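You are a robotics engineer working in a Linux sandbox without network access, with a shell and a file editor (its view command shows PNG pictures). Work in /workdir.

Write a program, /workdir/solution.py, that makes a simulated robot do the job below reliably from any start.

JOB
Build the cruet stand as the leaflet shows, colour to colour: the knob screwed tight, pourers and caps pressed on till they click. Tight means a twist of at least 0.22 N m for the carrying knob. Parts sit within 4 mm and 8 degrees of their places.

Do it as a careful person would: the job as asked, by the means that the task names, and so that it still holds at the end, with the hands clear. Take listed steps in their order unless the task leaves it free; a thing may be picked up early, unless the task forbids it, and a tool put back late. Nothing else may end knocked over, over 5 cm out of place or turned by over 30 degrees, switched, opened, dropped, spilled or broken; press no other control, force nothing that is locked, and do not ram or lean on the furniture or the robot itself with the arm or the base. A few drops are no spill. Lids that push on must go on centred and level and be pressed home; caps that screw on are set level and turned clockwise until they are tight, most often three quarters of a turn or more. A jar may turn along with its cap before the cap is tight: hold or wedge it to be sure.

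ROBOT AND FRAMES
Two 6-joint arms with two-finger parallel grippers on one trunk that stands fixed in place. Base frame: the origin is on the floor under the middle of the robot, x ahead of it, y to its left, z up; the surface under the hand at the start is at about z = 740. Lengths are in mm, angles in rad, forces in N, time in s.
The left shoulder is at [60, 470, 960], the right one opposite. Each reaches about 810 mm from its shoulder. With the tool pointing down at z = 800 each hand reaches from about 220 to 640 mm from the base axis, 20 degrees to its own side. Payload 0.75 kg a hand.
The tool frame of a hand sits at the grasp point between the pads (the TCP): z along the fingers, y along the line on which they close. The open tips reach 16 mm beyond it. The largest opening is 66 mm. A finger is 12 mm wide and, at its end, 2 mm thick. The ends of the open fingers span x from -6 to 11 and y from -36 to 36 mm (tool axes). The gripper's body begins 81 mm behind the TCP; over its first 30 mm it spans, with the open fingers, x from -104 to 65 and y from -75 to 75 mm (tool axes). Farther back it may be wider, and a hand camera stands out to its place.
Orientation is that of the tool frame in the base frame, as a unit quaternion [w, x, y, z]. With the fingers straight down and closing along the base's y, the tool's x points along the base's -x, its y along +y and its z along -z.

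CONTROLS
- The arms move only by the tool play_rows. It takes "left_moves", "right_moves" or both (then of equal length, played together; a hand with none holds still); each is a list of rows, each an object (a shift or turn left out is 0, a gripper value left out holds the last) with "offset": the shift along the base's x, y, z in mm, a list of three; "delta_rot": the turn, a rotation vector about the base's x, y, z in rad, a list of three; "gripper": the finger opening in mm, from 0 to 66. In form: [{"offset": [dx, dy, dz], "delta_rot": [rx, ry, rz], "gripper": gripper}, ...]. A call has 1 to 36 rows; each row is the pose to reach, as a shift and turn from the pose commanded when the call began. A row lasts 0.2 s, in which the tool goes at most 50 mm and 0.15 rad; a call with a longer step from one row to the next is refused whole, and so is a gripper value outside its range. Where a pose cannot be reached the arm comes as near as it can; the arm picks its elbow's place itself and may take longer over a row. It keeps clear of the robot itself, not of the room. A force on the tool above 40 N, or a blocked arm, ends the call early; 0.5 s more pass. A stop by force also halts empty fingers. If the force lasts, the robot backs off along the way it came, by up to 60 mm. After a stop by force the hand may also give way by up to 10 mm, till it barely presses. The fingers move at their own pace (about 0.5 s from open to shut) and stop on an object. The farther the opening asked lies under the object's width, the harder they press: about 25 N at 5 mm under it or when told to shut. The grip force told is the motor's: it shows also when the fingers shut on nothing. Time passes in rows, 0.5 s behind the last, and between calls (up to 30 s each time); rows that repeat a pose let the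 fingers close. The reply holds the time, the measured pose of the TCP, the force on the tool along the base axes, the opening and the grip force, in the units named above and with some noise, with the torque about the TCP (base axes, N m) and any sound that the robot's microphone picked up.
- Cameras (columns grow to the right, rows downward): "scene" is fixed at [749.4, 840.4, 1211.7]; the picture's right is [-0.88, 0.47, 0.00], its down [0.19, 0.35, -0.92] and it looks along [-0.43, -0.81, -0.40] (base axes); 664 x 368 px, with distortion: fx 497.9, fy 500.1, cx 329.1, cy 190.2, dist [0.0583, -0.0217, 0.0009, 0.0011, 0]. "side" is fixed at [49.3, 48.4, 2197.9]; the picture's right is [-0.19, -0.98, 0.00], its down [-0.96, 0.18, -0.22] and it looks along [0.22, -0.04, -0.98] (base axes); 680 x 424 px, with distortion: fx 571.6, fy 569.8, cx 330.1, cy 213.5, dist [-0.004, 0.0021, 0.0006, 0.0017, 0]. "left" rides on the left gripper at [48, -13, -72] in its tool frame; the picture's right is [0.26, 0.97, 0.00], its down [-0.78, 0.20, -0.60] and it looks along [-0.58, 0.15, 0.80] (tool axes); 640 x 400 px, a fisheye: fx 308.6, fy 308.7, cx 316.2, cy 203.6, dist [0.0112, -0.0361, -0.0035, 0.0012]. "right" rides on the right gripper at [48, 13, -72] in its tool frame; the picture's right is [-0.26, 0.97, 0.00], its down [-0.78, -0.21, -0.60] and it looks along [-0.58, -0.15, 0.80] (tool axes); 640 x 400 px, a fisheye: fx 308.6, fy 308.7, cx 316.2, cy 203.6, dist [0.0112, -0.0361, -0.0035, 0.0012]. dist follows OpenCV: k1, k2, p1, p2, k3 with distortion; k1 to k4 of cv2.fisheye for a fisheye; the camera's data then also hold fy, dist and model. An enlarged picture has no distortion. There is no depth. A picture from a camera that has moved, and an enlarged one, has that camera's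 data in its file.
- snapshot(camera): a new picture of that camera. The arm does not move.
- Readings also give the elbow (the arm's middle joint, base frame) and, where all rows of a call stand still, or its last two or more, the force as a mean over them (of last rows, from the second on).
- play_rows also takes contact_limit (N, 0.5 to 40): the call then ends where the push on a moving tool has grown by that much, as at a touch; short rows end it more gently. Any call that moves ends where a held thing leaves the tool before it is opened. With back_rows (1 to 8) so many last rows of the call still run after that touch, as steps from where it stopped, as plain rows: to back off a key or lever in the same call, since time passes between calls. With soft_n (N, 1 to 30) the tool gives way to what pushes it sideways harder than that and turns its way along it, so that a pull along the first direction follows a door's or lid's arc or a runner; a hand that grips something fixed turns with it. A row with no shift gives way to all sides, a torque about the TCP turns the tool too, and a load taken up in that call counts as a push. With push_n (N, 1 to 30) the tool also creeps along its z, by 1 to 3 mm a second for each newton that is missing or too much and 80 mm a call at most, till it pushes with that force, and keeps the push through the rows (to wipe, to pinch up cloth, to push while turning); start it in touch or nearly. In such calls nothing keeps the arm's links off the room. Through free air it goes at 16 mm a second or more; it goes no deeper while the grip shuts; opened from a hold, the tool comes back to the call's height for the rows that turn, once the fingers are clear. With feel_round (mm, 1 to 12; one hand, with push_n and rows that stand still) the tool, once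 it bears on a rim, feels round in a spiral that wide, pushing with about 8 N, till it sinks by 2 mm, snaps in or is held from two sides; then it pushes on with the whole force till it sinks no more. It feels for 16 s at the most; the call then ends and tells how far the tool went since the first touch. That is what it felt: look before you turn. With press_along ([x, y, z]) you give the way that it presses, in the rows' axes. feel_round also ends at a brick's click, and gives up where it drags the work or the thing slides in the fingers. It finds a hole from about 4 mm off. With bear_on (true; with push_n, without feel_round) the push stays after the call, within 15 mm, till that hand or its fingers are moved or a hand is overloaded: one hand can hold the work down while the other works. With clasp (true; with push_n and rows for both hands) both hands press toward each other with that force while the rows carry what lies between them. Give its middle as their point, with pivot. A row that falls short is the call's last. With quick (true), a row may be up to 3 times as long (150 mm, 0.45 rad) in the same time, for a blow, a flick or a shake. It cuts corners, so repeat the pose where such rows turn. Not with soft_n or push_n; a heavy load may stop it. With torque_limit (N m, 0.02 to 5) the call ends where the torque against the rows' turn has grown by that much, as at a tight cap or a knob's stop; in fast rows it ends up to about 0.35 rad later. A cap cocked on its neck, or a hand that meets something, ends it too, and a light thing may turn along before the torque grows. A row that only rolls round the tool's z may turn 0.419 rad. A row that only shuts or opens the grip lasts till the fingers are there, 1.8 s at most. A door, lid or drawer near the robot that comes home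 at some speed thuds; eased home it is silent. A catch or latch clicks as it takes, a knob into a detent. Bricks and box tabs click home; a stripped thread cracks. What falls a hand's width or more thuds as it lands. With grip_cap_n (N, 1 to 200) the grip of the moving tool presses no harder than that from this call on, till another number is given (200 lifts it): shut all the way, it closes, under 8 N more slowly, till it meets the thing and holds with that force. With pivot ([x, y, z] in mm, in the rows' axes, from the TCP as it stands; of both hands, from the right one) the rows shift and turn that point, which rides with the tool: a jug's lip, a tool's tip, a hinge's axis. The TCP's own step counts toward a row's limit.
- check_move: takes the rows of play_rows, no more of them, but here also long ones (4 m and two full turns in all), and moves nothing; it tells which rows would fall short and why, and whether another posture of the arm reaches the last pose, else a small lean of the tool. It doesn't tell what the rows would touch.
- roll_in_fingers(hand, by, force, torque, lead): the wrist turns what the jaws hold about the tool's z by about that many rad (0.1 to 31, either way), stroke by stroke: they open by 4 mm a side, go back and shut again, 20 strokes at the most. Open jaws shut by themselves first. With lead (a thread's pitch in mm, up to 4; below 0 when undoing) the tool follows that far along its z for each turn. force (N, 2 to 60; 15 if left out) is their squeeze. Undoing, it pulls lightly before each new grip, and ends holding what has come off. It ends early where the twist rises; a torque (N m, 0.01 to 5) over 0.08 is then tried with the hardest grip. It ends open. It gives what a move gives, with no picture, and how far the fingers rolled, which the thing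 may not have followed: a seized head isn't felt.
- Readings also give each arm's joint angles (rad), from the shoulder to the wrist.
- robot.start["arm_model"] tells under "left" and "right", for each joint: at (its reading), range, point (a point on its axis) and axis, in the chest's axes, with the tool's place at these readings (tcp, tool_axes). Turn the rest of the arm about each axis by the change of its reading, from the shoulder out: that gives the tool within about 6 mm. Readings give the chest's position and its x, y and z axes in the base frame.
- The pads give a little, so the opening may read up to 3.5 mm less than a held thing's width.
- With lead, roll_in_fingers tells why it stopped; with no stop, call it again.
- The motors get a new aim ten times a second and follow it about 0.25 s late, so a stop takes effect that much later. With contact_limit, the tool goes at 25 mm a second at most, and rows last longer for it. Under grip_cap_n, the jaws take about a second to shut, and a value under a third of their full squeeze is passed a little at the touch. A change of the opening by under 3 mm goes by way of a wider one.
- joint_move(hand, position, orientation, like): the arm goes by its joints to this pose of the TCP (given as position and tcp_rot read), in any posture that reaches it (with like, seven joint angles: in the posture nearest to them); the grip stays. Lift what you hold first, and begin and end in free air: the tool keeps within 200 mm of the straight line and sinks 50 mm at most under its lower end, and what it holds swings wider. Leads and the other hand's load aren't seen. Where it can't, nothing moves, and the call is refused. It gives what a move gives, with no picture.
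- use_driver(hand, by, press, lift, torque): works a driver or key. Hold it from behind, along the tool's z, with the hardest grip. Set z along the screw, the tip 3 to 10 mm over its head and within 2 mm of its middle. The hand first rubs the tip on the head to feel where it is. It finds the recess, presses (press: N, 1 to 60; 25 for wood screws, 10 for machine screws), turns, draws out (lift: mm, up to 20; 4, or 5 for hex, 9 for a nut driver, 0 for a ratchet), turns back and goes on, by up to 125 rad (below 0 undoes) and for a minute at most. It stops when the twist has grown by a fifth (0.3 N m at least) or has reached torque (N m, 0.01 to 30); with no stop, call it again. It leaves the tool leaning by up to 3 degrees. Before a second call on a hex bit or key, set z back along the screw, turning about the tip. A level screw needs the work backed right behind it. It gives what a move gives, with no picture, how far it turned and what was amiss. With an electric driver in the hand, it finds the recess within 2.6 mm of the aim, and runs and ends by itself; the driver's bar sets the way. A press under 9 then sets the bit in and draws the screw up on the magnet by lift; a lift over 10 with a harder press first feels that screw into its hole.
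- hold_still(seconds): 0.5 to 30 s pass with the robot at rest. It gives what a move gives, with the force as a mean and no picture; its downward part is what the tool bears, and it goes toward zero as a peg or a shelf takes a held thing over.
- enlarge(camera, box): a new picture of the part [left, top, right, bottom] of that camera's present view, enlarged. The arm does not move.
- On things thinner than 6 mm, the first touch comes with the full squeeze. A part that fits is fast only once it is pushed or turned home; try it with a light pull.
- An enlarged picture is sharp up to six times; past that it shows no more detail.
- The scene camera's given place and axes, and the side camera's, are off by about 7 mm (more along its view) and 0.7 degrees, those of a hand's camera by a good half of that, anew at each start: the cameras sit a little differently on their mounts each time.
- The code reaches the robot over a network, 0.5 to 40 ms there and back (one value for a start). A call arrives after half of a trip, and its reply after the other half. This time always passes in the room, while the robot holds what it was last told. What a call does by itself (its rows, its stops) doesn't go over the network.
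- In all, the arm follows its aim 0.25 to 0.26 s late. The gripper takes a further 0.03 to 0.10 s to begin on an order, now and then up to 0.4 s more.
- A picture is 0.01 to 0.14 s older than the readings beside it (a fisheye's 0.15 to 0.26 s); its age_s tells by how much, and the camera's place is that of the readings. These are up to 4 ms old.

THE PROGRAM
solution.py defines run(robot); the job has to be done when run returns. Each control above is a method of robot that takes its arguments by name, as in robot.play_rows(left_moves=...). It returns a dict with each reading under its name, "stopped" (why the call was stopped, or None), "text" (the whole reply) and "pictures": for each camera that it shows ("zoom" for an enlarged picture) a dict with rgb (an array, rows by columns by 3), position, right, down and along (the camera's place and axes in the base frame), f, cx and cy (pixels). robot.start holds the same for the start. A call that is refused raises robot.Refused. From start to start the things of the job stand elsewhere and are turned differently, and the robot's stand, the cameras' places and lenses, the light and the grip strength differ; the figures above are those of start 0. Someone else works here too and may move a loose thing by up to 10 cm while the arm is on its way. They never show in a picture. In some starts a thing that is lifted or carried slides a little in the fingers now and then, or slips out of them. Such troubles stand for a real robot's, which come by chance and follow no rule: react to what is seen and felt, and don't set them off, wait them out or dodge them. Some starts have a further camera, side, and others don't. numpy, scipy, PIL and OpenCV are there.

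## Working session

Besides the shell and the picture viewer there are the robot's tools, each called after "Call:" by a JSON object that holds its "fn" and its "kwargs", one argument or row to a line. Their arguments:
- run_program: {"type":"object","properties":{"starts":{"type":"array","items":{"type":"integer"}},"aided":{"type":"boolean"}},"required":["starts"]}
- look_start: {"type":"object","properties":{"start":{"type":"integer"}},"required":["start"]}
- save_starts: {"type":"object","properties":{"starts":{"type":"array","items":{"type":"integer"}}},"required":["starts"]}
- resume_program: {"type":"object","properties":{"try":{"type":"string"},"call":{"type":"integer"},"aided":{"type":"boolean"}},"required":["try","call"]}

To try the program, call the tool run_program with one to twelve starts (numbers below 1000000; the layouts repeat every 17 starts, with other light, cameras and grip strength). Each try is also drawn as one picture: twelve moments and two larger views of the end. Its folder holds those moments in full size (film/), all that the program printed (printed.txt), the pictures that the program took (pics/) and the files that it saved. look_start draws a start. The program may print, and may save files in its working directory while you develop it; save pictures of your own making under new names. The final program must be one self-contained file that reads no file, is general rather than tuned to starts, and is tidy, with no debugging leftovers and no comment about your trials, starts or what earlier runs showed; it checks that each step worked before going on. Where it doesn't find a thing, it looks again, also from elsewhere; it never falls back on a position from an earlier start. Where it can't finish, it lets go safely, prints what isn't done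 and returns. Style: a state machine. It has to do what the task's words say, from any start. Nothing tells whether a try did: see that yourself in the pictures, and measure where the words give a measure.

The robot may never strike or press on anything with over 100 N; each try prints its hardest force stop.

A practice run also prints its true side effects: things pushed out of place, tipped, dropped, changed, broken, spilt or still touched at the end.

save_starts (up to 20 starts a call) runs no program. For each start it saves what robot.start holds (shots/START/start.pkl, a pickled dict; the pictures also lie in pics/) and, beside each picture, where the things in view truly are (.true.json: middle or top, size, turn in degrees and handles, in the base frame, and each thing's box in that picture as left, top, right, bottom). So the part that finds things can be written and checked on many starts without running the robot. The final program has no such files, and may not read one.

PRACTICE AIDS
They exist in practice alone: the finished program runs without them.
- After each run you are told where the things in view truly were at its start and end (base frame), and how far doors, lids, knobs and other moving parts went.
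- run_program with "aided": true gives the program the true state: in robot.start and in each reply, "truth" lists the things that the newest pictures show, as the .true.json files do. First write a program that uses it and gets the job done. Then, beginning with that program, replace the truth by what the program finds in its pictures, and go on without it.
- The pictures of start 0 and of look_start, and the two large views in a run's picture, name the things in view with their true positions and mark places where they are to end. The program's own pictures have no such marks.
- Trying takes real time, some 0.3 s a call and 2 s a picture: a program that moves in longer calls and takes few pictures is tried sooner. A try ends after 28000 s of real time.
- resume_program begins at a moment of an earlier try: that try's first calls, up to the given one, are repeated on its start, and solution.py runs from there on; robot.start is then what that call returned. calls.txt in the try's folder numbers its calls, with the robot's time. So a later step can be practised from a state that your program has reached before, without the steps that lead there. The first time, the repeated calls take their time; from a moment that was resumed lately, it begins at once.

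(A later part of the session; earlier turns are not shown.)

```bash
cd /workdir; cat src/g_plan.py
```

```text
# --------------------------------------------------------------------------- planning

# Where a part may be gripped: the height along its axis and its width there, the best first.
GRIPS = {"cruet": [(64, 48), (112, 24)], "column": [(93, 20), (60, 20)], "guard": [(11, 21), (15, 21)],
         "collar": [(9, 26)], "washer": [(2, 24), (7, 24)], "knob": [(56, 34)],
         "pourer": [(23, 27)], "cap": [(11.5, 14)]}
LEANS = np.radians(np.r_[-150:0:15, 0:30:10, 30:85:6, 90:151:10])
SPINS = np.radians(np.arange(0, 360, 10))
QUARTERS = np.arange(4) * np.pi / 2
SWEEP_STEP = 0.07
KNOB_HEAD, KNOB_FOOT = 58, 15  # the heights above its place at which the knob is turned
AWKWARD = 5.0  # the cost beyond which putting a part down in between is considered
FLOOR_GAP, PASSING_GAP = 1.3, 22.0
PICK_OPENING, RELEASE_OPENING, STROKE_OPENING = 11, 7, 16  # beyond the part's width


@dataclass(eq=False)
class Step:
    """A part and its place on another; it is guided for the last `entry` mm of its way down."""

    part: Part
    base: Body
    spot: np.ndarray
    entry: float
    begun: bool = False  # the part is on its place
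    fastened: bool = False  # it has clicked or is tight
    done: bool = False

    @property
    def goal(self):
        return self.base.pose @ self.spot

    @property
    def most_drop(self):
        """How far the part may be left to slide down the rod by itself."""
        slides = self.entry and self.part.kind in ("column", "guard", "collar", "washer")
        return min(self.entry - 7, 40) if slides else 2


def leaflet_steps(scene):
    part, stand = scene.part, scene.stand
    on_rod = {"column": DECK_Z, "guard": 121, "collar": 137, "washer": 149, "knob": 151}
    return [*[Step(part("cruet", c), stand, frame((*SEAT_SPOTS[c], SEAT_Z)), 12) for c in COLOURS],
            *[Step(part(kind), stand, frame(z * UP), ROD_TOP - z) for kind, z in on_rod.items()],
            *[Step(part("pourer", c), part("cruet", c), frame(109 * UP), 16) for c in COLOURS],
            *[Step(part("cap", c), part("pourer", c), frame(44 * UP), 12) for c in COLOURS]]


@dataclass
class Stance:
    """A pose of a hand, and how awkward it is."""

    cost: float = np.inf
    arm: Arm = None
    tool: np.ndarray = None
    width: float = 0.0
    lift: float = 0.0  # by which the hand stays above the proper hold

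    def __lt__(self, other):
        return self.cost < other.cost

    def __bool__(self):
        return bool(np.isfinite(self.cost))


@lru_cache(maxsize=None)
def holds_of(arm, kind):
    """Stances in a part's own frame that grip it and keep the rest of the hand off it."""
    part, holds = Part(kind, COLOURS[0], frame()), []
    spins = np.radians(np.arange(0, 90, 7.5)) if kind == "guard" else [0]
    for (rank, (height, width)), lean, spin in itertools.product(enumerate(GRIPS[kind]), LEANS, spins):
        rot = tool_rot(spin, lean)
        tool = frame(height * UP - rot @ PAD, rot)
        if part.gap(apply(tool, hand_skin(arm.side, width + 4)), 2) > 0.9:
            holds.append(Stance(0.6 * rank + 0.3 * abs(lean - 0.8), arm, tool, width))
    return holds


def resting_turns(kind, may_lie):
    """The ways in which a part may be turned when it is put down."""
    rots = [rot_z(yaw) for yaw in (QUARTERS / 4 if kind == "guard" else [0])]
    if may_lie and kind not in ("guard", "washer", "collar"):
        tilt = 1.2 if kind == "pourer" else np.pi / 2
        rots += [rot_z(yaw) @ rot_y(tilt) for yaw in np.radians([90, 135, 180, 225, 270])]
    return rots


def strain_cost(q):
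    """Grows as the elbow or the wrist comes near to being straight."""
    return 0.12 / (q[2] - 0.38) + 0.06 / (q[4] - 0.15) + 0.05 * (abs(q[3]) + abs(q[5]))


class Planner:
    """Chooses poses and ways for the hands that keep clear of the scene."""

    def __init__(self, rig, scene):
        self.rig, self.scene = rig, scene
        self.last_sight = UP
        self.shunned = []  # lines of sight after which something went wrong

    def shun_last_choices(self):
        self.shunned.append(self.last_sight)

    def space(self, without=(), extra=(), floors=True):
        """The free space; what the hands hold is left out."""
        scene, held = self.scene, [arm.held for arm in self.rig.arms]
        fittings = [Body(tray.pieces[1:], tray.pose) for tray in scene.trays]
        return Space([*scene.others(*without, *held), *scene.fixtures, *fittings, *extra,
                      *(scene.floors if floors else ())])

    def limbs(self, arm, q, opening=None):
        """An arm's hand and forearm in a posture, as bodies."""
        elbow, wrist, _, tool = arm.chain(q)
        return [Body(finger_blocks(round(opening or arm.opening)) + palm_blocks(arm.side), tool),
                Body([FOREARM_BLOCK], frame(wrist, rot_between(UP, elbow - wrist)))]

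    def other_limbs(self, arm):
        """The other arm, with what it holds."""
        other = self.rig.other(arm)
        return self.limbs(other, other.q) + ([other.held] if other.held else [])

    def skin(self, arm, q, opening):
        """Points on the hand and the forearm."""
        elbow, wrist, _, tool = arm.chain(q)
        return np.vstack([apply(tool, hand_skin(arm.side, round(min(opening, OPEN)))),
                          wrist + FOREARM_SKIN @ rot_between(UP, elbow - wrist).T])

    def stance(self, hold, part, play, space, rise, most_lift, lift_cost):
        """The best side from which to hold a part so; the hand may be lifted for room, and must be able to rise."""
        best, floors, arm, opening = Stance(), Space(self.scene.floors), hold.arm, hold.width + play
        tools = [part.pose @ frame(rot=rot_z(spin)) @ hold.tool
                 for spin in (QUARTERS if part.kind == "guard" else SPINS)]
        reachable = [(q, tool) for tool in tools if (q := arm.ik(tool)) is not None]
        for q, tool in sorted(reachable, key=lambda entry: strain_cost(entry[0])):
            above = arm.ik(shifted(tool, rise * UP))
            if above is None:
                continue
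            cost = max(strain_cost(q), strain_cost(above))
            if cost + 0.5 > best.cost:
                continue
            points = self.skin(arm, q, opening)
            low = points[points[:, 2] < TABLE_Z + 12]
            lifts = [lift for lift in np.r_[0:5.1:0.5, 8:41:4] if lift <= max(most_lift, 0)]
            lifts = list(itertools.dropwhile(
                lambda lift: len(low) and floors.gap(low + lift * UP, 2) < FLOOR_GAP, lifts))
            for lift in lifts[:1] + [lift for lift in lifts[1:] if lift % 4 == 0 and most_lift > 5]:
                gap = space.gap(points + lift * UP, 10)
                total = cost + lift * lift_cost + 5 / gap if gap > 1.2 else np.inf
                if total < best.cost and all(space.gap(points + (lift + z) * UP, 2) > 1.2 for z in (12, 25, 45)):
                    best = Stance(total, arm, shifted(tool, lift * UP), hold.width, lift)
                if cost + lift * lift_cost + 0.5 > best.cost:
                    break
        return best

    def picking(self, part, pose, hold, space):
        return self.stance(hold, part.at(pose), PICK_OPENING, space, 45, 5, 0.08)

    def placing(self, step, hold, space):
        """The stance that puts a part on; it costs more if a tilt in the fingers could not be made up for."""
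        stance = self.stance(hold, step.part.at(step.goal), RELEASE_OPENING, space, step.entry + 26,
                             step.most_drop, 0.02)
        for tilt in (-0.15, 0.15) if stance else ():
            stance.cost += 0.4 * (hold.arm.ik(shifted(stance.tool, step.entry * UP) @ frame(rot=rot_y(tilt))) is None)
        return stance

    def rated_holds(self, part, rate, arms=None):
        """The holds for which rate(hold) finds a stance, with its cost added, the best first."""
        holds = [replace(hold, cost=hold.cost + rate(hold).cost)
                 for arm in arms or self.rig.arms for hold in holds_of(arm, part.kind)]
        return sorted(filter(None, holds))

    def best_hold(self, part, pose, holds, space):
        """The hold that costs least, together with picking the part up from this pose."""
        best = Stance()
        for hold in itertools.takewhile(lambda hold: hold.cost + 0.7 < best.cost, holds):
            best = min(best, replace(hold, cost=hold.cost + self.picking(part, pose, hold, space).cost))
        return best

    def resting_poses(self, part, rots):
        """Poses, turned like these, in which the part could be put down on roomy, level spots."""
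        scene, space = self.scene, self.space([part], floors=False)
        spots = np.array(list(itertools.product(np.arange(scene.near_edge + 45, 600, 25),
                                                np.arange(-450, 451, 25), [0.0])))
        spots[:, 2] = scene.ground(spots)
        for rot in rots:
            skin = part.skin[::4] @ rot.T
            origin = -np.r_[skin.mean(0)[:2], (part.skin @ rot[2]).min()]
            sole = (skin + origin)[skin[:, 2] + origin[2] < 3]
            sole = (sole[:, None] + ring(14, 0, 6)).reshape(-1, 3)
            room = np.array([space.gap(skin + origin + spot, 44) - 0.01 * norm(abs(spot[:2]) - [420, 150])
                             if (scene.ground(sole + spot) == spot[2]).all() and np.isfinite(spot[2]) else 0
                             for spot in spots])
            for _ in range(8 if len(rots) == 1 else 4):
                spot = spots[room.argmax()]
                if room.max() > 12:
                    yield frame(spot + origin, rot)
                room[norm(spots - spot) < 90] = 0

    def transfer(self, step, in_the_way):
        """How to pick the part up, and the move to make: the step itself, or one that leads to it."""
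        part, space, later = step.part, self.space([step.part]), self.space([step.part], in_the_way)
        if in_the_way:
            wanted, hold = self.rated_holds(part, lambda hold: Stance(0)), Stance()
        else:
            wanted = self.rated_holds(part, lambda hold: self.placing(step, hold, space))
            hold = self.best_hold(part, part.pose, wanted, space)
        if hold.cost > AWKWARD:
            pickable = self.rated_holds(part, lambda hold: self.picking(part, part.pose, hold, space))
            for pose in self.resting_poses(part, resting_turns(part.kind, part.axis[2] < 0.7)):
                first = self.best_hold(part, pose, pickable, later)
                if first:
                    first.cost += min(self.best_hold(part, pose, wanted, later).cost, 20 + norm(pose[:2, 3]))
                    if first < hold:
                        hold, step = first, Step(part, self.scene.table, pose, 0)
        if not hold:
            raise Setback(f"no hand can take hold of the {part}")
        return self.picking(part, part.pose, hold, space), step

    def putting_down(self, part, hold):
        """The stance and the move by which a held part is put on the table: upright, lying, or as it hangs."""
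        space = self.space()
        hanging = [tool_rot(-0.6 * hold.arm.side, lean) @ hold.tool[:3, :3].T for lean in (0.1, 0.6)]
        for rots in (resting_turns(part.kind, False), resting_turns(part.kind, True), hanging):
            options = [(self.picking(part, pose, hold, space), Step(part, self.scene.table, pose, 0))
                       for pose in self.resting_poses(part, rots)]
            if any(stance for stance, _ in options):
                return min(options, key=lambda option: option[0].cost)
        raise Blocked(f"there is no room to put the {part} down")

    def pressing(self, step, arms=None):
        """A stance that grips a part on its place."""
        space = self.space([step.part])
        for hold in self.rated_holds(step.part, lambda hold: self.placing(step, hold, space), arms):
            return self.placing(step, hold, space)
        raise Blocked(f"no hand can get at the {step.part}")

    def sweep(self, stance, axis, space):
        """Joint angles that swing a stance clockwise round an upright axis, as far either way as there is room."""
        def postures(angles):
            for angle in angles:
                q = stance.arm.ik(turned(stance.tool, rot_z(angle), axis))
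                if q is None or space.gap(self.skin(stance.arm, q, stance.width + STROKE_OPENING), 8) < 8:
                    return
                yield q

        angles = np.arange(0.5, 30) * SWEEP_STEP
        return [*postures(angles)][::-1], [*postures(-angles)]

    def on_knob(self, arm, axis, height, lean):
        """A stance with the pads so high above the knob's place, and the wrist straight in plan."""
        rot = tool_rot(np.arctan2(*(axis - arm.shoulder)[1::-1]), lean)
        return Stance(0, arm, frame(axis + height * UP - rot @ PAD, rot), GRIPS["knob"][0][1])

    def screwing(self, step, arms=None):
        """The stance on the knob's head that allows the longest strokes."""
        best, space, axis = Stance(), self.space([step.part]), step.goal[:3, 3]
        for arm, lean in itertools.product(arms or self.rig.arms, np.radians(np.arange(30, 73, 6))):
            stance = self.on_knob(arm, axis, KNOB_HEAD, lean)
            length = sum(map(len, self.sweep(stance, axis, space)))
            if length > 4:
                best = min(best, replace(stance, cost=8 * lean - length))
        if not best:
            raise Blocked("no hand has room to turn the knob")
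        return best

    def twisting(self, step):
        """Short strokes for a hand on the knob's foot and one on its head; for that one alone if room is lacking."""
        def strokes(arm, height, leans):
            for lean, swing in itertools.product(np.radians(leans), np.arange(-1.2, 1.3, 0.3)):
                stance = self.on_knob(arm, axis, height, lean)
                stroke = [arm.ik(turned(stance.tool, rot_z(swing - k * SWEEP_STEP), axis)) for k in range(-2, 3)]
                if all(q is not None for q in stroke):
                    shaft, points = self.shaft(arm, stroke[0], (30, 60, 90)), self.skin(arm, stroke[2], opening)
                    if len(shaft) == 4 and space.gap(points, 10) == 10:
                        yield max(map(strain_cost, stroke + shaft)), arm, stroke

        opening = GRIPS["knob"][0][1] + STROKE_OPENING
        space, axis = self.space([step.part]), step.goal[:3, 3]
        feet, heads = [[stroke for arm in self.rig.arms for stroke in strokes(arm, height, leans)]
                       for height, leans in ((KNOB_FOOT, (52, 60, 70)), (KNOB_HEAD, (36, 48, 60)))]
        if not heads:
            raise Blocked("no hand has room to twist the knob")
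        pairs = [(foot, head) for foot in feet for head in heads if foot[1] is not head[1]]
        for (_, lower, low), (_, upper, high) in sorted(pairs, key=lambda pair: pair[0][0] + pair[1][0]):
            (hand, forearm), points = self.limbs(lower, low[2], opening), self.skin(upper, high[2], opening)
            if hand.gap(points) > 12 and min(forearm.gap(points), Body(hand.pieces[2:], hand.pose).gap(points)) > 30:
                return {lower: low, upper: high}
        return dict([min(heads, key=lambda head: head[0])[1:]])

    def next_step(self, steps, passes):
        """The step to take up, after passing over so many that are equally due.

        A part that could not be reached once the cruets stand comes first, with what will be in its way.
        """
        stand, built = self.scene.stand, {}
        for step in steps:
            built[step.part] = step.part.at(built.get(step.base, stand).pose @ step.spot)
        waiting = [step for step in steps if not step.done]
        for step in waiting if waiting[0].part.kind == "cruet" else ():
            part, before = step.part, list(built.values())[:steps.index(step)]
            if part.kind != "cruet" and part.pose is not None and norm(part.middle - stand.foot) < 200:
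                holds = self.rated_holds(part, lambda hold: Stance(0))
                if self.best_hold(part, part.pose, holds, self.space([part], before)).cost > AWKWARD and not passes:
                    return step, before
        kind = waiting[0].part.kind
        shoulder = self.rig.arms[kind != "cruet"].shoulder
        due = sorted((step for step in waiting if step.part.kind == kind),
                     key=lambda step: -norm(step.goal[:3, 3] - shoulder))
        return due[int(passes) % len(due)], []

    def viewpoint(self, arm, focus, probes, distances, merit, extra=(), lane=()):
        """A pose from which the hand's camera sees the probes; merit(sight) rates its direction.

        The pose leaves the other arm room to go through the postures of the lane.
        """
        options, mount = [], arm.mount
        for heading, lean, distance in itertools.product(SPINS[::2], (0.15, 0.45, 0.75, 0.95), distances):
            rot = tool_rot(heading, lean)
            sight = rot @ mount[:3, :3] @ unit(np.array([0, -0.27, 1]))
            tool = frame(focus - distance * sight - rot @ mount[:3, 3], rot)
            q = arm.ik(tool)
            if q is not None:
                worth = merit(sight) * np.sqrt(distances[0] / distance)
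                worth /= 1 + 0.5 * strain_cost(q) + 0.12 * norm(q - arm.q)
                worth *= np.prod([min(1, 0.3 + 1.5 * norm(sight - other)) for other in self.shunned])
                options.append((worth, q, tool))
        best, space = Stance(), self.space(extra=extra)
        room = Space(space.bodies + [body for q in lane for body in self.limbs(self.rig.other(arm), q)])
        target = Body([Lathe(tube(0, 20, -20, 20), None)], frame(focus))
        for worth, q, tool in sorted(options, key=lambda option: -option[0]):
            if -worth > best.cost:
                break
            if room.gap(self.skin(arm, q, OPEN), 30) == 30:
                eye, seen = apply(tool, mount[:3, 3]), np.ones(len(probes), bool)
                for body in space.bodies:
                    if body.may_hide(target, eye) and body.gap(probes, 1) == 1:
                        seen &= ~body.hides(probes, eye)
                best = min(best, Stance(-worth * (0.05 + seen.mean() ** 2) / 1.05, arm, tool))
        if not best:
            raise Blocked(f"the {arm.name} hand finds no place to look from")
        self.last_sight = unit(focus - apply(best.tool, mount[:3, 3]))
        return best

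    def crowded(self, arm, goal):
        """Whether the other arm is near to this one's way."""
        def bones(arm, q):
            elbow, wrist, _, tool = arm.chain(q)
            return np.vstack([np.linspace(elbow, wrist, 4), np.linspace(wrist, tool[:3, 3], 4)])

        other = self.rig.other(arm)
        own = np.vstack([bones(arm, q) for q in np.linspace(arm.q, goal, 4)[1:]])
        return norm(own[:, None] - bones(other, other.q)).min() < 190

    def shaft(self, arm, q, rises):
        """Joint angles straight above these, as far as the arm gets."""
        steps = (arm.ik(shifted(arm.fk(q), rise * UP), lenient=True) for rise in rises)
        return [q, *itertools.takewhile(lambda step: step is not None, steps)]

    def crossing(self, arm, begin, end):
        """Joint angles from one posture to another; a held part stays level where the wrist allows it."""
        length = norm(arm.fk(begin)[:3, 3] - arm.fk(end)[:3, 3]) + 100 * norm(begin - end)
        direct = np.linspace(begin, end, 2 + int(length / 20))
        if not arm.held:
            return direct
        first, turn = arm.fk(begin)[:3, :3], pose_change(arm.fk(begin), arm.fk(end))[1]
        level = []
        for share, q in zip(np.linspace(0, 1, len(direct)), direct):
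            rot = rot_of(share * turn) @ first
            level.append(arm.ik(frame(arm.chain(q)[1] + HAND_LENGTH * rot[:, 2], rot), lenient=True))
        level = np.array([begin, *(q for q in level if q is not None), end])
        level[:, 4] = np.maximum(level[:, 4], min(0.5, max(begin[4], end[4])))
        level = np.vstack([begin, level[2:-2], end])
        steps = norm(np.diff(level, axis=0))
        if steps.sum() > 1.6 * norm(end - begin) + 0.3:
            return direct
        return np.vstack([np.linspace(a, b, 2 + int(step / 0.15))[1:] for a, b, step in zip(level, level[1:], steps)])

    def route(self, arm, goal, opening, limbs):
        """Legs of joint angles to a goal: up, across and down, as low as leaves room beside the other arm's limbs."""
        def shaft(q):
            straight = self.shaft(arm, q, range(20, 400, 20))
            raised = (straight[-1] - [0, 0.035 * k, 0, 0, 0, 0] for k in range(1, 20 - len(straight)))
            return straight + [step for step in raised if step[1] > 0]

        def gap(q, space):
            points = self.skin(arm, q, opening)
            if arm.held:
                points = np.vstack([points, apply(arm.fk(q) @ arm.grip, arm.held.skin[::3])])
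            return space.gap(points, PASSING_GAP)

        space, overhead = self.space(extra=limbs), Space([*limbs, self.scene.leaflet])
        shafts = [[q, *itertools.takewhile(lambda q: gap(q, overhead) > 12, shaft(q)[1:])] for q in (arm.q, goal)]
        heights = np.array([arm.tool[2, 3], arm.fk(goal)[2, 3]])
        best, best_gap = None, 5.0
        for z in np.arange(heights.min(), 1160, 20):
            up, down = [own[:1 + max(0, round((z - height) / 20))] for own, height in zip(shafts, heights)]
            across = self.crossing(arm, up[-1], down[-1])
            least = PASSING_GAP
            for q in [across[-1], *across]:
                least = min(least, gap(q, space))
                if least <= best_gap:
                    break
            else:
                best, best_gap = [up, across, down[::-1]], least
                if least == PASSING_GAP:
                    break
        if best is None:
            raise Blocked(f"no free way for the {arm.name} arm")
        return best
```

```bash
cd /workdir; cat dev/devrun.py dev/build.py dev/sum.sh; cat src/b_arm.py
```

```text
"""solution.py for development: runs src/ with logging, checkpoints and resume."""
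import os; os.environ['OMP_NUM_THREADS']=os.environ['OPENBLAS_NUM_THREADS']='1'
import sys; sys.path.insert(0,'/workdir/dev')
import lib, traceback, json
from lib import *
np.set_printoptions(precision=1)
class Counter:
    def __init__(s,robot,n): s.r=robot; s.n=n; s.start=robot.start; s.Refused=robot.Refused; s.clock=robot.start.get('clock',0)
    def __getattr__(s,name):
        def f(**k):
            s.n+=1; t=time.time(); r=getattr(s.r,name)(**k); DEV.spent[name]=DEV.spent.get(name,0)+np.array([1,time.time()-t]); s.clock=r.get('clock',s.clock); s.last=name
            if r.get('truth'): DEV.truth.update({t['name']:t for t in r['truth']})
            odd=[l for l in r['text'].split('\n') if l and not l.startswith(('left','right','chest','clock','stops so far'))]
            if name!='enlarge' and (odd or r['stopped']): DEV.log('!!',name,odd)
            return r
        return f
class DEV:
    truth={}; k=0; cfg={}; spent={}; moves=[]; asked=None
    def motion(arm,rows): DEV.moves.append(dict(n=DEV.c.n,t=DEV.c.clock,arm=arm.name,aim=arm.aim.copy(),q=arm.q.copy(),way=arm.way.copy(),held=arm.held and arm.held.kind,asked=DEV.asked,rows=rows,state=DEV.now,f=DEV.job.rig.reply[arm.name+'_force'],m=DEV.job.rig.reply[arm.name+'_moment'])); DEV.asked=None
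    def log(*a): print(f'{DEV.c.n:4d} {DEV.c.clock:6.1f}',*[round(float(x),2) if isinstance(x,(float,np.floating)) else x for x in a],file=DEV.out,flush=True)
    def desc(st):
        if not st: return 'NONE'
        z=st.tool[:3,2]; return f"{st.arm.name[0]}{st.cost:.1f} l{np.degrees(np.arccos(-z[2]))*(1 if st.tool[2,0]<0 else -1):.0f} h{np.degrees(np.arctan2(z[1],z[0])):.0f} w{st.width:.0f}"
    def state(job):
        DEV.now=job.state.name; DEV.job=job; pickle.dump((job.rig.arms,DEV.moves),open('moves.pkl','wb')) if DEV.now in('CHOOSE','RECOVER') else 0
        DEV.log('==',job.state.name,getattr(job,'part',''),f'real {time.time()-DEV.t0:.0f}')
        if job.state.name in ('CHOOSE','CARRY','ALIGN','PRESS','SCREW','SEARCH','REACH','INSPECT','RECOVER'):
            r,job.rig.robot=job.rig.robot,None
            os.makedirs('ck',exist_ok=True); pickle.dump(job,open(f'ck/{DEV.c.n}.pkl','wb')); job.rig.robot=r
        if job.state.name=='CHOOSE' and DEV.cfg.get('only'): job.steps=[st for st in job.steps if eval(DEV.cfg['only'],dict(k=st.part.kind,c=st.part.colour))]
        if DEV.cfg.get('stop') and eval(DEV.cfg['stop'],dict(job=job,s=job.state.name,n=DEV.c.n,done=sum(s.done for s in getattr(job,'steps',[])))): raise KeyboardInterrupt
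    def survey(job,views,points):
        DEV.log('calib',calibrate.dbg,' '.join(f'{p.kind[:3]}{p.match:.2f}' if p.pose is not None else f'NO {p}' for p in job.scene.parts))
        pickle.dump((job.rig.arms,views,dict(DEV.truth),points),open(f'survey{DEV.c.n}.pkl','wb'))
    def look(tag,views,bodies,screens,shifts,before):
        os.makedirs('look',exist_ok=True); sh=np.zeros((len(views),3)) if shifts is None else shifts
        DEV.log(tag,*[f'| {b} m{b.match:.2f}{"".join(f"/{x:.2f}" for x in b.view_matches) if len(views)>1 else ""} d{b.middle-b.at(p).middle} t{np.degrees(angle_between(b.axis,UP)):.1f}' for b,p in zip(bodies,before)],'' if shifts is None else f'| link {shifts[-1]-shifts[0]}')
        cv2.imwrite(f'look/{DEV.c.n:04d}_{tag}.jpg',np.hstack([overlay(v,bodies,screens,s) for v,s in zip(views,sh)]),[cv2.IMWRITE_JPEG_QUALITY,88])
        pickle.dump((views,bodies,before,screens,sh),open(f'look/{DEV.c.n:04d}_{tag}.pkl','wb'))
lib.DEV=DEV
def run(robot):
    cfg=json.load(open('/workdir/dev/cfg.json')); DEV.cfg=cfg=dict(cfg,**cfg.get(os.getcwd().split('start')[-1],{})); DEV.out=open('log.txt','w'); DEV.t0=time.time()
    if robot.start.get('clock',1)>0:
        job=pickle.load(open(f"/workdir/runs/{cfg['try']}/ck/{cfg['call']}.pkl",'rb')); job.rig.robot=DEV.c=Counter(robot,cfg['call'])
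        q=[a.q for a in job.rig.arms]; job.rig.call('hold_still',seconds=.5); DEV.log('resumed',[norm(a.q-x) for a,x in zip(job.rig.arms,q)])
    else: DEV.c=Counter(robot,0); job=Job(DEV.c)
    try:
        if cfg.get('exec'): exec(open(cfg['exec']).read(),dict(globals(),job=job,rig=job.rig))
        job.run()
    except KeyboardInterrupt: DEV.log('STOP')
    except Exception: DEV.log('CRASH',traceback.format_exc())
    DEV.log('END real',time.time()-DEV.t0,'cpu',time.process_time(),DEV.spent)
"""src/*.py -> solution.py"""
import glob,re
text=''.join(l for f in sorted(glob.glob('/workdir/src/[a-y]_*.py')) for l in open(f) if not l.rstrip().endswith('# DEV'))
text=re.sub(r'\n{4,}','\n\n\n',text).rstrip()+'\n'
assert 'DEV' not in text and 'dbg' not in text
compile(text,'solution.py','exec'); open('/workdir/solution.py','w').write(text)
print(text.count('\n'),'lines; too long:',[i+1 for i,l in enumerate(text.split('\n')) if len(l)>120])
#!/bin/bash
# short summary of the newest run (or run number $1)
cd /workdir; n=${1:-$(ls runs | tail -1 | cut -c1-3)}; date
for d in runs/${n}_*; do s=${d##*start}; echo "## $d L$((s%17)) placed $(grep -c 'in its place\.' $d/printed.txt)"; grep -E "SETBACK|!!|Error|CRASH|END real|GIVE_UP" $d/log.txt | grep -vE "'heard: snap'\]|torque grew" | cut -c1-${2:-150} | head -${3:-14}; done
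# --------------------------------------------------------------------------- the arms

UPPER_ARM, FOREARM, HAND_LENGTH = 305.86, 300.03, 199.76
UPPER_ARM_RISE = 1.375
WRIST_TO_TOOL = np.array([[0.0, 0, 1], [0, 1, 0], [-1, 0, 0]])
JOINT_LOW = np.array([-2.95, -1.7, 0.5, -2.95, 0.25, -2.95])
JOINT_HIGH = np.array([2.95, 1.19, 3.0, 2.95, 2.1, 2.95])
SLACK = np.array([0.09, 0.028, 0.1, 0.09, 0.09, 0.09])  # by how much a correction may pass these
OUTWARD_LEAN = 0.125  # the most that an upper arm may lean toward the wall
JOINT_PLAY = np.array([4.2, 12.0, 10.0, 3.4, 2.5, 7.5]) * 1e-3  # rad of aim lost to friction
JOINT_SAG = np.array([[0, 0, 0], [18.5, 7.5, 2], [0, 10, 5], [0, 0, 11], [0, 0, 5], [0, 0, 0]]) * 1e-3
JOINT_STIFFNESS = np.array([60.0, 300.0, 300.0, 13.0, 40.0, 12.0]) * 1e3  # N mm per rad
OPEN = 66.0
PAD = np.array([2.0, 0.0, 8.0])  # middle of the pads, in the tool frame


def tool_rot(heading, lean):
    """Tool axes with level jaws; the fingers lean from straight down toward the heading."""
    return rot_z(heading) @ rot_y(np.pi - lean)


def camera_pose(picture):
    axes = np.array([picture["right"], picture["down"], picture["along"]], float).T
    return frame(picture["position"], Rotation.from_matrix(axes).as_matrix())


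class Linkage:
    """Kinematics of one arm, in terms of its joint readings."""

    def __init__(self, shoulder):
        self.shoulder = np.array(shoulder, float)
        self.footing = np.eye(3)  # how the arm's foot is tilted
        self.offsets = np.zeros(6)  # true joint angles minus their readings

    def chain(self, q):
        """Elbow, wrist, the six joint axes and the tool's pose."""
        q = q + self.offsets
        waist = self.footing @ rot_z(q[0])
        elbow = self.shoulder + waist @ rot_y(q[1] - UPPER_ARM_RISE)[:, 0] * UPPER_ARM
        forearm = waist @ rot_y(q[1] + q[2] - np.pi / 2) @ rot_x(q[3])
        wrist = elbow + forearm[:, 0] * FOREARM
        hand = forearm @ rot_y(q[4]) @ rot_x(q[5])
        axes = np.array([waist[:, 2], waist[:, 1], waist[:, 1],
                         forearm[:, 0], forearm[:, 1], hand[:, 0]])
        return elbow, wrist, axes, frame(wrist + hand[:, 0] * HAND_LENGTH, hand @ WRIST_TO_TOOL)

    def fk(self, q):
        return self.chain(q)[3]

    def jacobian(self, q, point=None):
        """Shift and turn of a point that rides with the tool, for each joint."""
        elbow, wrist, axes, tool = self.chain(q)
        pivots = np.array([self.shoulder, self.shoulder, elbow, wrist, wrist, wrist])
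        point = tool[:3, 3] if point is None else point
        return np.c_[cross(axes, point - pivots), axes].T

    def ik(self, tool, lenient=False):
        """Joint readings for a tool pose, or None where it is out of comfortable reach."""
        wrist = (tool[:3, 3] - tool[:3, 2] * HAND_LENGTH - self.shoulder) @ self.footing
        span = np.sqrt(wrist @ wrist)
        if not 150 < span < UPPER_ARM + FOREARM:
            return None
        heading, rise = np.arctan2(wrist[1], wrist[0]), np.arcsin(wrist[2] / span)
        upper = np.arccos((UPPER_ARM**2 + span**2 - FOREARM**2) / (2 * UPPER_ARM * span))
        lower = np.arccos((FOREARM**2 + span**2 - UPPER_ARM**2) / (2 * FOREARM * span))
        shoulder = UPPER_ARM_RISE - rise - upper
        m = (self.footing @ rot_z(heading) @ rot_y(lower - rise)).T @ tool[:3, :3] @ WRIST_TO_TOOL.T
        q = np.array([heading, shoulder, np.pi / 2 - shoulder - rise + lower,
                      np.arctan2(m[1, 0], -m[2, 0]), np.arccos(min(1.0, max(-1.0, m[0, 0]))),
                      np.arctan2(m[0, 1], m[0, 2])]) - self.offsets
        outward = np.sin(min(shoulder, 0)) * np.sin(heading) * np.sign(self.shoulder[1])
        within = (np.maximum(JOINT_LOW - q, q - JOINT_HIGH) < lenient * SLACK).all()
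        return q if within and outward < OUTWARD_LEAN + 0.03 * lenient else None

    def sag(self, q):
        """How far the arm's weight pulls each joint from its aim."""
        elbow, wrist, axes, tool = self.chain(q)
        links = unit(np.array([elbow - self.shoulder, wrist - elbow, tool[:3, 2]]))
        return (axes @ cross(links, -UP).T * JOINT_SAG).sum(1)


class Arm(Linkage):
    """An arm as it truly is, with its camera and its last known state."""

    def __init__(self, name, start):
        self.name = name
        self.side = 1 if name == "left" else -1
        super().__init__([60.0, 470.0 * self.side, 960.0])
        self.told = Linkage(self.shoulder)  # the arm as its controller takes it to be
        self.signs = np.array([-self.side, 1, 1, -self.side, 1, -self.side])
        self.read(start)
        self.aim = self.q - self.sag(self.q)
        self.way = np.zeros(6)  # from -1 to 1, the side of its play that each joint's aim is on
        self.lens = start["pictures"][name]
        self.told_mount = inverse(self.told.fk(self.q)) @ camera_pose(self.lens)
        self.mount_error = np.eye(4)
        self.gain = np.ones(3)  # the camera's white balance
        self.held = None

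    def read(self, reply):
        """Blend the coarse joint readings with the finer reading of the tool's pose."""
        coarse = np.delete(reply[self.name + "_joint angles"], 2) * self.signs
        tool = self.told.fk(coarse)
        rot = Rotation.from_quat(np.roll(reply[self.name + "_tcp_rot"], -1)).as_matrix()
        miss = np.r_[reply[self.name + "_position"] - tool[:3, 3], vector_of(rot @ tool[:3, :3].T)]
        weight = np.array([5.0] * 3 + [1500.0] * 3)
        jac = self.told.jacobian(coarse) * weight[:, None]
        self.q = coarse + np.linalg.solve(jac.T @ jac + np.eye(6) * 1800.0**2,
                                          jac.T @ (miss * weight))
        self.opening = reply[self.name + "_opening"]
        self.grip_force = reply[self.name + "_gripper_force"]

    def take_up_play(self, step):
        """The change of aim that lets the joints start on this step."""
        way, self.way = self.way, np.clip(self.way + step / 0.001, -1, 1)
        return (self.way - way) * JOINT_PLAY

    def aim_for(self, last, q):
        """The aim that takes the joints from one posture to the next, in spite of sag and friction."""
        self.take_up_play(q - last)
        return q - self.sag(q) + self.way * JOINT_PLAY

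    def strain(self, q, wrench):
        """The change of aim with which the pads exert a force and torque."""
        return self.jacobian(q, apply(self.fk(q), PAD)).T @ wrench / JOINT_STIFFNESS

    @property
    def tool(self):
        return self.fk(self.q)

    @property
    def mount(self):
        return self.told_mount @ self.mount_error
```

```bash
cd /workdir; dev/sum.sh 023 170 8; awk '$1>=340 && $1<=470' runs/023_start257/log.txt | grep -vE "grasp miss|lower " | cut -c1-210 | head -70
```

```text
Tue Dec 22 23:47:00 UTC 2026
## runs/023_start253 L15 placed 17
 974 1327.8 SETBACK the red cap does not go in
1033 1375.5 SETBACK the red cap does not go in
1092 1423.8 SETBACK the red cap does not go in
1202 1563.2 SETBACK the red cap does not go in
1262 1616.0 SETBACK the red cap does not go in
1320 1667.7 SETBACK the red cap does not go in
1408 1792.3 END real 1812.9 cpu 168.57 {'joint_move': array([34. , 27.6]), 'hold_still': array([206. , 147.9]), 'enlarge': array([314., 262.]), 'play_rows': array([ 854. 
## runs/023_start254 L16 placed 17
 915 1284.7 END real 1292.22 cpu 125.75 {'joint_move': array([34. , 27.7]), 'hold_still': array([154. ,  95.1]), 'enlarge': array([226. , 201.7]), 'play_rows': array([501
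## runs/023_start255 L0 placed 17
 902 1311.6 END real 1339.5 cpu 174.78 {'joint_move': array([34. , 26.4]), 'hold_still': array([154. ,  93.9]), 'enlarge': array([225. , 197.2]), 'play_rows': array([489.
## runs/023_start257 L2 placed 17
 342  428.2 SETBACK the guard is not to be seen
 444  558.2 !! play_rows ['stopped in row 9 (right hand): the held thing left the tool; the commanded pose is now the measured one']
 446  559.7 SETBACK stopped in row 9 (right hand): the held thing left the tool; the commanded pose is now the measured one
1170 1605.2 END real 1514.29 cpu 186.0 {'joint_move': array([36. , 27.3]), 'hold_still': array([226. , 122.7]), 'enlarge': array([299. , 254.5]), 'play_rows': array([609.
 342  428.2 reach | guard m0.52/0.77/0.15 d[ 0.4 -0.3  0. ] t0.1 | link [-0.7  0.5 -0.1]
 342  428.2 SETBACK the guard is not to be seen
 342  428.2 == RECOVER guard real 467
 342  428.2 == SEARCH guard real 467
 429  526.5 calib (np.float64(0.2136351009452431), 493) sta0.73 cru0.53 cru0.65 cru0.57 cru0.60 col0.59 kno0.85 pou0.83 pou0.88 pou0.90 pou0.72 gua0.83 col0.88 was0.83 cap0.71 cap0.88 cap0.90 cap0.77
 429  526.5 == CHOOSE guard real 540
 429  526.5 == LOOK guard real 540
 432  536.9 look | guard m0.79 d[ 0.  -0.5 -0.2] t0.1 | link [0. 0. 0.]
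 432  536.9 == REACH guard real 544
 432  536.9 pick r1.0 l10 h44 w21 True
 435  544.1 reach | guard m0.77/0.79/0.73 d[ 0.1 -0.   0.4] t0.3 | link [-0. -0. -1.]
 435  544.1 == GRASP guard real 552
 439  548.6 closed 21.4 21.9 21
 440  550.1 == CARRY guard real 557
 440  550.1 place r0.9 l10 h43 w21
 440  550.1 watch l-0.7 l54 h-100 w0
 443  555.6 stand | stand m0.78 d[ 0.  -0.3 -0.1] t0.1 
 444  558.2 !! play_rows ['stopped in row 9 (right hand): the held thing left the tool; the commanded pose is now the measured one']
 446  559.7 SETBACK stopped in row 9 (right hand): the held thing left the tool; the commanded pose is now the measured one
 446  559.7 == RECOVER guard real 564
 447  560.9 == SEARCH guard real 565
```

```bash
cd /workdir; for d in runs/022_* runs/023_*; do echo $d; grep -E "twists|twister" $d/log.txt | cut -c1-120; done; grep " twist " runs/023_start257/log.txt | sed -e "s/'//g; s/left_/L/g; s/right_/R/g; s/gripper_force/gf/g" | cut -c1-260
```

```text
runs/022_start249
 541  848.5 twister r0.0 l70 h110 w0
 543  856.1 twister l0.0 l36 h-61 w0
 550  868.8 twists 0.37 [0.45]
runs/022_start250
 618  894.6 twister l0.0 l70 h-77 w0
 620  901.3 twister r0.0 l48 h84 w0
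 627  914.6 twists 0.39 [0.32]
 631  920.7 twists 0.39 [0.32, 0.38]
runs/022_start251
 530  810.6 twister r0.0 l70 h113 w0
 532  817.7 twister l0.0 l36 h-59 w0
 539  831.0 twists 0.32 [0.52]
runs/022_start252
 631  951.2 twister r0.0 l70 h106 w0
 633  958.4 twister l0.0 l48 h-63 w0
 640  972.0 twists 0.41 [0.37]
runs/023_start253
 582  845.4 twister r0.0 l70 h90 w0
 584  852.3 twister l0.0 l48 h-72 w0
 591  866.2 twists 0.32 [0.51]
runs/023_start254
 546  819.9 twister r0.0 l70 h108 w0
 548  827.1 twister l0.0 l36 h-58 w0
 555  841.0 twists 0.37 [0.48]
runs/023_start255
 553  873.6 twister r0.0 l70 h113 w0
 555  880.9 twister l0.0 l36 h-59 w0
 562  894.6 twists 0.17 [0.62]
runs/023_start257
 807 1135.0 twister r0.0 l70 h107 w0
 809 1142.2 twister l0.0 l48 h-62 w0
 816 1156.3 twists 0.42 [0.33]
 820 1162.9 twists 0.42 [0.33, 0.15]
 824 1169.4 twists 0.42 [0.33, 0.15, 0.17]
 828 1176.4 twists 0.42 [0.33, 0.15, 0.17, 0.22]
 812 1149.5 twist (Lforce, [-11.9, 10.4, 0.2]) (Lmoment, [-0.11, -0.03, 0.16]) (Lopening, 49.8) (Lgf, 0.1) (Rforce, [10.8, 6.4, -5.1]) (Rmoment, [0.01, 0.1, 0.14]) (Ropening, 49.7) (Rgf, 0.0)
 813 1151.3 twist (Lforce, [12.1, -12.2, -1.9]) (Lmoment, [0.14, 0.12, -0.09]) (Lopening, 49.8) (Lgf, 0.0) (Rforce, [-12.5, -5.2, 3.2]) (Rmoment, [-0.04, -0.17, -0.16]) (Ropening, 49.7) (Rgf, 0.1)
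 815 1154.3 twist (Lforce, [-12.2, 9.6, -0.6]) (Lmoment, [0.02, 0.01, 0.29]) (Lopening, 32.5) (Lgf, 22.2) (Rforce, [12.2, 6.5, -5.5]) (Rmoment, [0.02, 0.16, 0.33]) (Ropening, 21.1) (Rgf, 21.9)
 817 1158.0 twist (Lforce, [12.1, -13.0, -2.3]) (Lmoment, [0.16, 0.12, -0.14]) (Lopening, 49.8) (Lgf, 0.0) (Rforce, [-12.0, -4.5, 1.9]) (Rmoment, [0.07, -0.13, -0.14]) (Ropening, 50.0) (Rgf, 0.1)
 819 1160.9 twist (Lforce, [-12.5, 11.6, 0.0]) (Lmoment, [-0.03, -0.25, 0.35]) (Lopening, 32.8) (Lgf, 22.2) (Rforce, [10.7, 5.3, -5.2]) (Rmoment, [-0.04, 0.05, 0.13]) (Ropening, 20.9) (Rgf, 21.9)
 821 1164.6 twist (Lforce, [6.1, -5.8, -2.8]) (Lmoment, [-0.09, -0.12, -0.02]) (Lopening, 50.0) (Lgf, 0.1) (Rforce, [-11.9, -5.6, 3.3]) (Rmoment, [0.08, -0.14, -0.16]) (Ropening, 49.9) (Rgf, 0.1)
 823 1167.5 twist (Lforce, [-11.5, 10.5, 0.2]) (Lmoment, [0.02, -0.17, 0.21]) (Lopening, 32.8) (Lgf, 21.8) (Rforce, [15.9, 11.6, -5.4]) (Rmoment, [0.12, -0.03, 0.31]) (Ropening, 20.2) (Rgf, 22.1)
 825 1171.2 twist (Lforce, [11.7, -12.6, -1.8]) (Lmoment, [0.12, 0.12, -0.12]) (Lopening, 50.1) (Lgf, 0.0) (Rforce, [-12.1, -5.2, 1.6]) (Rmoment, [0.04, -0.07, -0.15]) (Ropening, 50.2) (Rgf, 0.0)
 827 1174.4 twist (Lforce, [-11.3, 9.0, -0.5]) (Lmoment, [-0.06, -0.04, 0.28]) (Lopening, 33.0) (Lgf, 22.2) (Rforce, [14.5, 10.7, -6.7]) (Rmoment, [0.09, 0.05, 0.3]) (Ropening, 19.9) (Rgf, 22.3)
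```

```bash
cd /workdir; ls dev/x_* dev/exp_* 2>/dev/null; cat dev/cfg.json; for d in runs/019_* runs/02[0-3]_*; do s=${d##*start}; echo -n "$d L$((s%17)) "; grep -m1 " closed " $d/log.txt; done; grep -E "stroke|torque grew|checked|== (SCREW|TIGHTEN|START)" runs/023_start257/log.txt | awk '$1>700 && $1<840' | cut -c1-150; grep -n -A8 '"knob"' src/b_zparts.py | head -30
```

```text
dev/exp_fine.py
dev/exp_geo.py
dev/exp_survey.py
dev/x_screw.py
dev/x_tight.py
{}
runs/019_start238 L0  101  136.6 closed 13.5 20.3 14
runs/019_start239 L1   99  122.3 closed 47.5 32.6 48
runs/019_start240 L2   99  121.9 closed 47.0 33.0 48
runs/020_start241 L3   99  120.4 closed 47.1 32.8 48
runs/020_start242 L4   99  122.4 closed 47.1 28.0 48
runs/020_start243 L5   99  123.0 closed 47.4 33.0 48
runs/020_start244 L6   99  120.8 closed 47.4 25.2 48
runs/021_start245 L7   99  118.9 closed 47.4 33.4 48
runs/021_start246 L8  100  116.0 closed 47.5 33.2 48
runs/021_start247 L9   99  112.0 closed 47.3 33.1 48
runs/021_start248 L10   98  117.8 closed 47.1 21.0 48
runs/022_start249 L11   99  123.3 closed 47.7 28.2 48
runs/022_start250 L12   98  119.6 closed 47.5 25.4 48
runs/022_start251 L13   98  118.7 closed 47.5 32.4 48
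runs/022_start252 L14   99  119.2 closed 47.2 26.9 48
runs/023_start253 L15  100  124.4 closed 47.2 33.0 48
runs/023_start254 L16   99  121.2 closed 47.1 33.1 48
runs/023_start255 L0  100  130.1 closed 13.2 28.0 14
runs/023_start257 L2   99  120.8 closed 47.5 22.2 48
 734  908.4 == START_THREAD knob real 839
 749  928.8 checked [ 0.   1.  -7.3] 0.07
 749  928.8 == SCREW knob real 863
 753  943.0 stroke 168 [-0.4  1.   0.7] 0.16
 757  956.6 stroke 168 [-0.8  0.9  0.5] 0.19
 761  971.2 stroke 168 [-0.7  0.8  0.6] 0.2
 765  985.1 stroke 168 [-0.7  1.1  0.7] 0.17
 769 1000.2 stroke 168 [-1.   1.   0.6] 0.19
 773 1015.2 stroke 168 [-0.6  1.   0.7] -0.01
 777 1031.9 stroke 168 [-0.8  0.9  0.3] 0.16
 781 1045.7 stroke 168 [-0.5  0.9  0.8] 0.21
 785 1059.6 stroke 168 [-0.7  1.1  0.8] 0.2
 789 1076.9 stroke 168 [-1.   1.   0.5] 0.21
 793 1094.7 stroke 168 [-0.7  0.9  0.4] 0.22
 797 1108.9 stroke 168 [-0.8  1.   0.4] 0.18
 801 1123.5 !! play_rows ['stopped in row 20 (right hand): the torque grew by the amount asked; the commanded pose is now the measured one']
 803 1125.0 == TIGHTEN knob real 1111
 837 1195.2 checked [ 0.7 -0.5  0.1] 0.11
38:    if kind == "knob":
39-        return [Lathe([(0, 0), (10.9, 0), (10.9, 22), (7.9, 26), (7.9, 40), (16.9, 47.5),
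40-                       (16.9, 64), (12.9, 68), (0, 68)], "walnut")]
41-    if kind == "cap":
42-        return [Lathe([(3.7, 0), (6.9, 0), (6.9, 17), (6.2, 18), (0, 18), (0, 12), (3.7, 12)], colour)]
43-    if kind == "tray":
44-        cups = [Lathe(tube(0, 11, 8, 24), None, (-55, y), 0.3) for y in (-90, -30, 30, 90)]
45-        pegs = [Lathe(tube(0, 3.5, 8, 15), None, (-115, y), 0.3) for y in (-90, -30, 30, 90)]
46-        posts = [Lathe(tube(0, 3.5, 8, 18), None, (-105, y), 0.3) for y in (0, -70)]
```

```bash
cd /workdir; ls -t dev/*.py | head -30; tail -60 runs/021_start246/log.txt | cut -c1-200
```

```text
dev/q.py
dev/t13.py
dev/build.py
dev/t14.py
dev/t12.py
dev/p4.py
dev/x_tight.py
dev/devrun.py
dev/p3.py
dev/st2.py
dev/mv.py
dev/p1.py
dev/x_screw.py
dev/p2.py
dev/ed.py
dev/t11.py
dev/shape.py
dev/m.py
dev/lib.py
dev/lf.py
dev/offl.py
dev/exp_fine.py
dev/f4.py
dev/f3.py
dev/f2.py
dev/f1.py
dev/draw.py
dev/t9.py
dev/t10.py
dev/t8.py
 899 1351.3 == SCREW knob real 1772
 902 1357.8 closed 32.8 18.8 34
 903 1361.5 !! play_rows ['stopped in row 10 (right hand): the torque grew by the amount asked; the commanded pose is now the measured one']
 905 1363.0 == TIGHTEN knob real 1787
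 908 1367.1 closed 32.9 19.8 34
 909 1371.6 twist 0.35 False 0.44
 912 1376.6 closed 33.0 18.9 34
 913 1383.7 twist 0.23 False 0.39
 913 1383.7 == RELEASE knob real 1818
 916 1387.3 == COME_BACK knob real 1822
 916 1387.3 watch l-0.8 l26 h-80 w0
 918 1388.5 stand | stand m0.72 d[-0.6 -1.   0.5] t0.0 
 918 1388.5 back r-30.1 l42 h46 w34
 919 1391.0 == CHECK knob real 1824
 922 1392.0 check | knob m0.71/0.64/0.79 d[ 0.6 -0.5 -0.2] t0.1 | stand m0.44/0.00/0.44 d[ 0.3  0.2 -0. ] t0.0 | collar m0.80/0.68/0.86 d[ 0.6 -0.7 -0. ] t0.1 | link [0.5 1.7 0.6]
 922 1392.0 checked [-0.4  0.7  0.2] 0.07
 922 1392.0 == SCREW knob real 1827
 925 1398.8 closed 32.7 19.1 34
 926 1400.2 !! play_rows ['stopped in row 3 (right hand): the torque grew by the amount asked; the commanded pose is now the measured one']
 928 1401.7 == TIGHTEN knob real 1837
 931 1406.6 closed 33.2 19.0 34
 932 1411.4 twist 0.35 False 0.33
 935 1416.4 closed 32.9 19.3 34
 936 1422.5 twist 0.23 False 0.4
 936 1422.5 == RELEASE knob real 1866
 939 1426.9 == COME_BACK knob real 1872
 939 1426.9 watch l-0.8 l26 h-80 w0
 941 1428.1 stand | stand m0.73 d[-0.6 -0.7  0.3] t0.0 
 941 1428.1 back r-30.1 l42 h46 w34
 942 1430.5 == CHECK knob real 1875
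 945 1431.5 check | knob m0.66/0.56/0.78 d[ 0.8 -0.5 -0.1] t0.1 | stand m0.44/0.00/0.44 d[0.5 0.  0. ] t0.0 | collar m0.83/0.73/0.87 d[ 0.7 -0.8 -0. ] t0.1 | link [0.7 1.7 0.7]
 945 1431.5 checked [-0.3  0.6  0.1] 0.12
 945 1431.5 == SCREW knob real 1877
 948 1437.9 closed 33.1 16.8 34
 949 1439.5 !! play_rows ['stopped in row 4 (right hand): the torque grew by the amount asked; the commanded pose is now the measured one']
 951 1441.0 == TIGHTEN knob real 1887
 954 1446.2 closed 32.8 19.5 34
 955 1450.7 twist 0.35 False 0.34
 958 1455.7 closed 32.9 19.4 34
 959 1463.6 twist 0.23 False 0.42
 959 1463.6 == RELEASE knob real 1919
 962 1467.2 == COME_BACK knob real 1922
 962 1467.2 watch l-0.8 l26 h-80 w0
 964 1468.5 stand | stand m0.74 d[-0.6 -1.2  0.6] t0.0 
 964 1468.5 back r-30.1 l42 h46 w34
 965 1470.8 == CHECK knob real 1925
 968 1471.8 check | knob m0.66/0.55/0.80 d[ 0.5 -0.5 -0.1] t0.1 | stand m0.44/0.00/0.44 d[ 0.2  0.2 -0. ] t0.0 | collar m0.82/0.71/0.86 d[ 0.5 -0.7 -0. ] t0.1 | link [0.3 1.7 0.6]
 968 1471.8 checked [-0.3  0.7  0.1] 0.06
 968 1471.8 == SCREW knob real 1928
 971 1478.1 closed 33.0 19.7 34
 972 1479.7 !! play_rows ['stopped in row 4 (right hand): the torque grew by the amount asked; the commanded pose is now the measured one']
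 974 1481.1 == TIGHTEN knob real 1939
 977 1486.5 closed 32.8 18.9 34
 978 1491.2 twist 0.35 False 0.4
 981 1496.2 closed 33.0 18.6 34
 982 1501.3 twist 0.23 False 0.34
 982 1501.3 == RELEASE knob real 1967
 985 1505.5 == COME_BACK knob real 1972
 985 1505.5 == GIVE_UP knob real 1972
 987 1512.5 END real 1975.33 cpu 100.82 {'joint_move': array([68. , 73.2]), 'hold_still': array([161. , 131.4]), 'enlarge': array([208. , 197.2]), 'play_rows': array([ 550. , 1451.7])}
```

```bash
cd /workdir; cat dev/x_tight.py; grep -E "TT|turn" runs/021_start248/log.txt | head -40 | cut -c1-170
```

```text
old=Job.tighten
def tighten(job):
    arm,part=job.arm,job.part; Job.tighten=old
    Y=[]
    def tr():
        rig.close_up(rig.other(arm),part.foot,60)
        y=DEV.truth['carrying knob']['yaw']-DEV.truth['cruet stand']['yaw']; Y.append(y)
        return 'cw %d'%((Y[0]-y+180)%360-180),DEV.truth['cruet stand']['yaw']
    def path(depth=0):
        t=job.place.tool; back,forth=job.stroke(shifted(t,depth*t[:3,2])); return back+forth,len(back)
    def go(tag,a,b,pace,cap=200,depth=0,**o):
        P,m=path(depth); job.hold_afresh(P,m+a)
        if cap!=go.cap: rig.play(arm,[arm.aim]*3,0,grip_cap_n=cap); go.cap=cap
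        leg=P[m+a:m+b+1] if a<b else P[m+b:m+a+1][::-1]
        try: rig.glide(arm,[leg],pace,**o); r='ran %.2f'%rig.reply[arm.name+'_moment'][2]
        except Resisted as e: r=str(e)[:17]
        DEV.log('X',tag,o,'grip',arm.grip_force,r,*tr())
    go.cap=200; tr()
    def loosen():
        for k in range(3):
            if (Y[0]-Y[-1]+180)%360-180>-25: go('loosen',5,-5,GENTLE)
    loosen()
    for lim in (.04,.04,.04,.08,.12,.16,.2,.25,.3): go('slow',-3,3,(4,.012),torque_limit=lim)
    for cap,depth in ((19,0),(19,9)):
        loosen()
        go('fast',-10,10,BRISK,cap,depth,torque_limit=.2)
        go('slow',-2,2,CREEPING,cap,depth,torque_limit=.2)
        go('slow',-2,2,CREEPING,cap,depth)
        go('fast',-10,10,BRISK,cap,depth)
        go('fast',-10,10,BRISK,cap,depth)
    go('full',-10,10,BRISK); go('full',-2,2,CREEPING)
    return old(job)
Job.tighten=tighten
```

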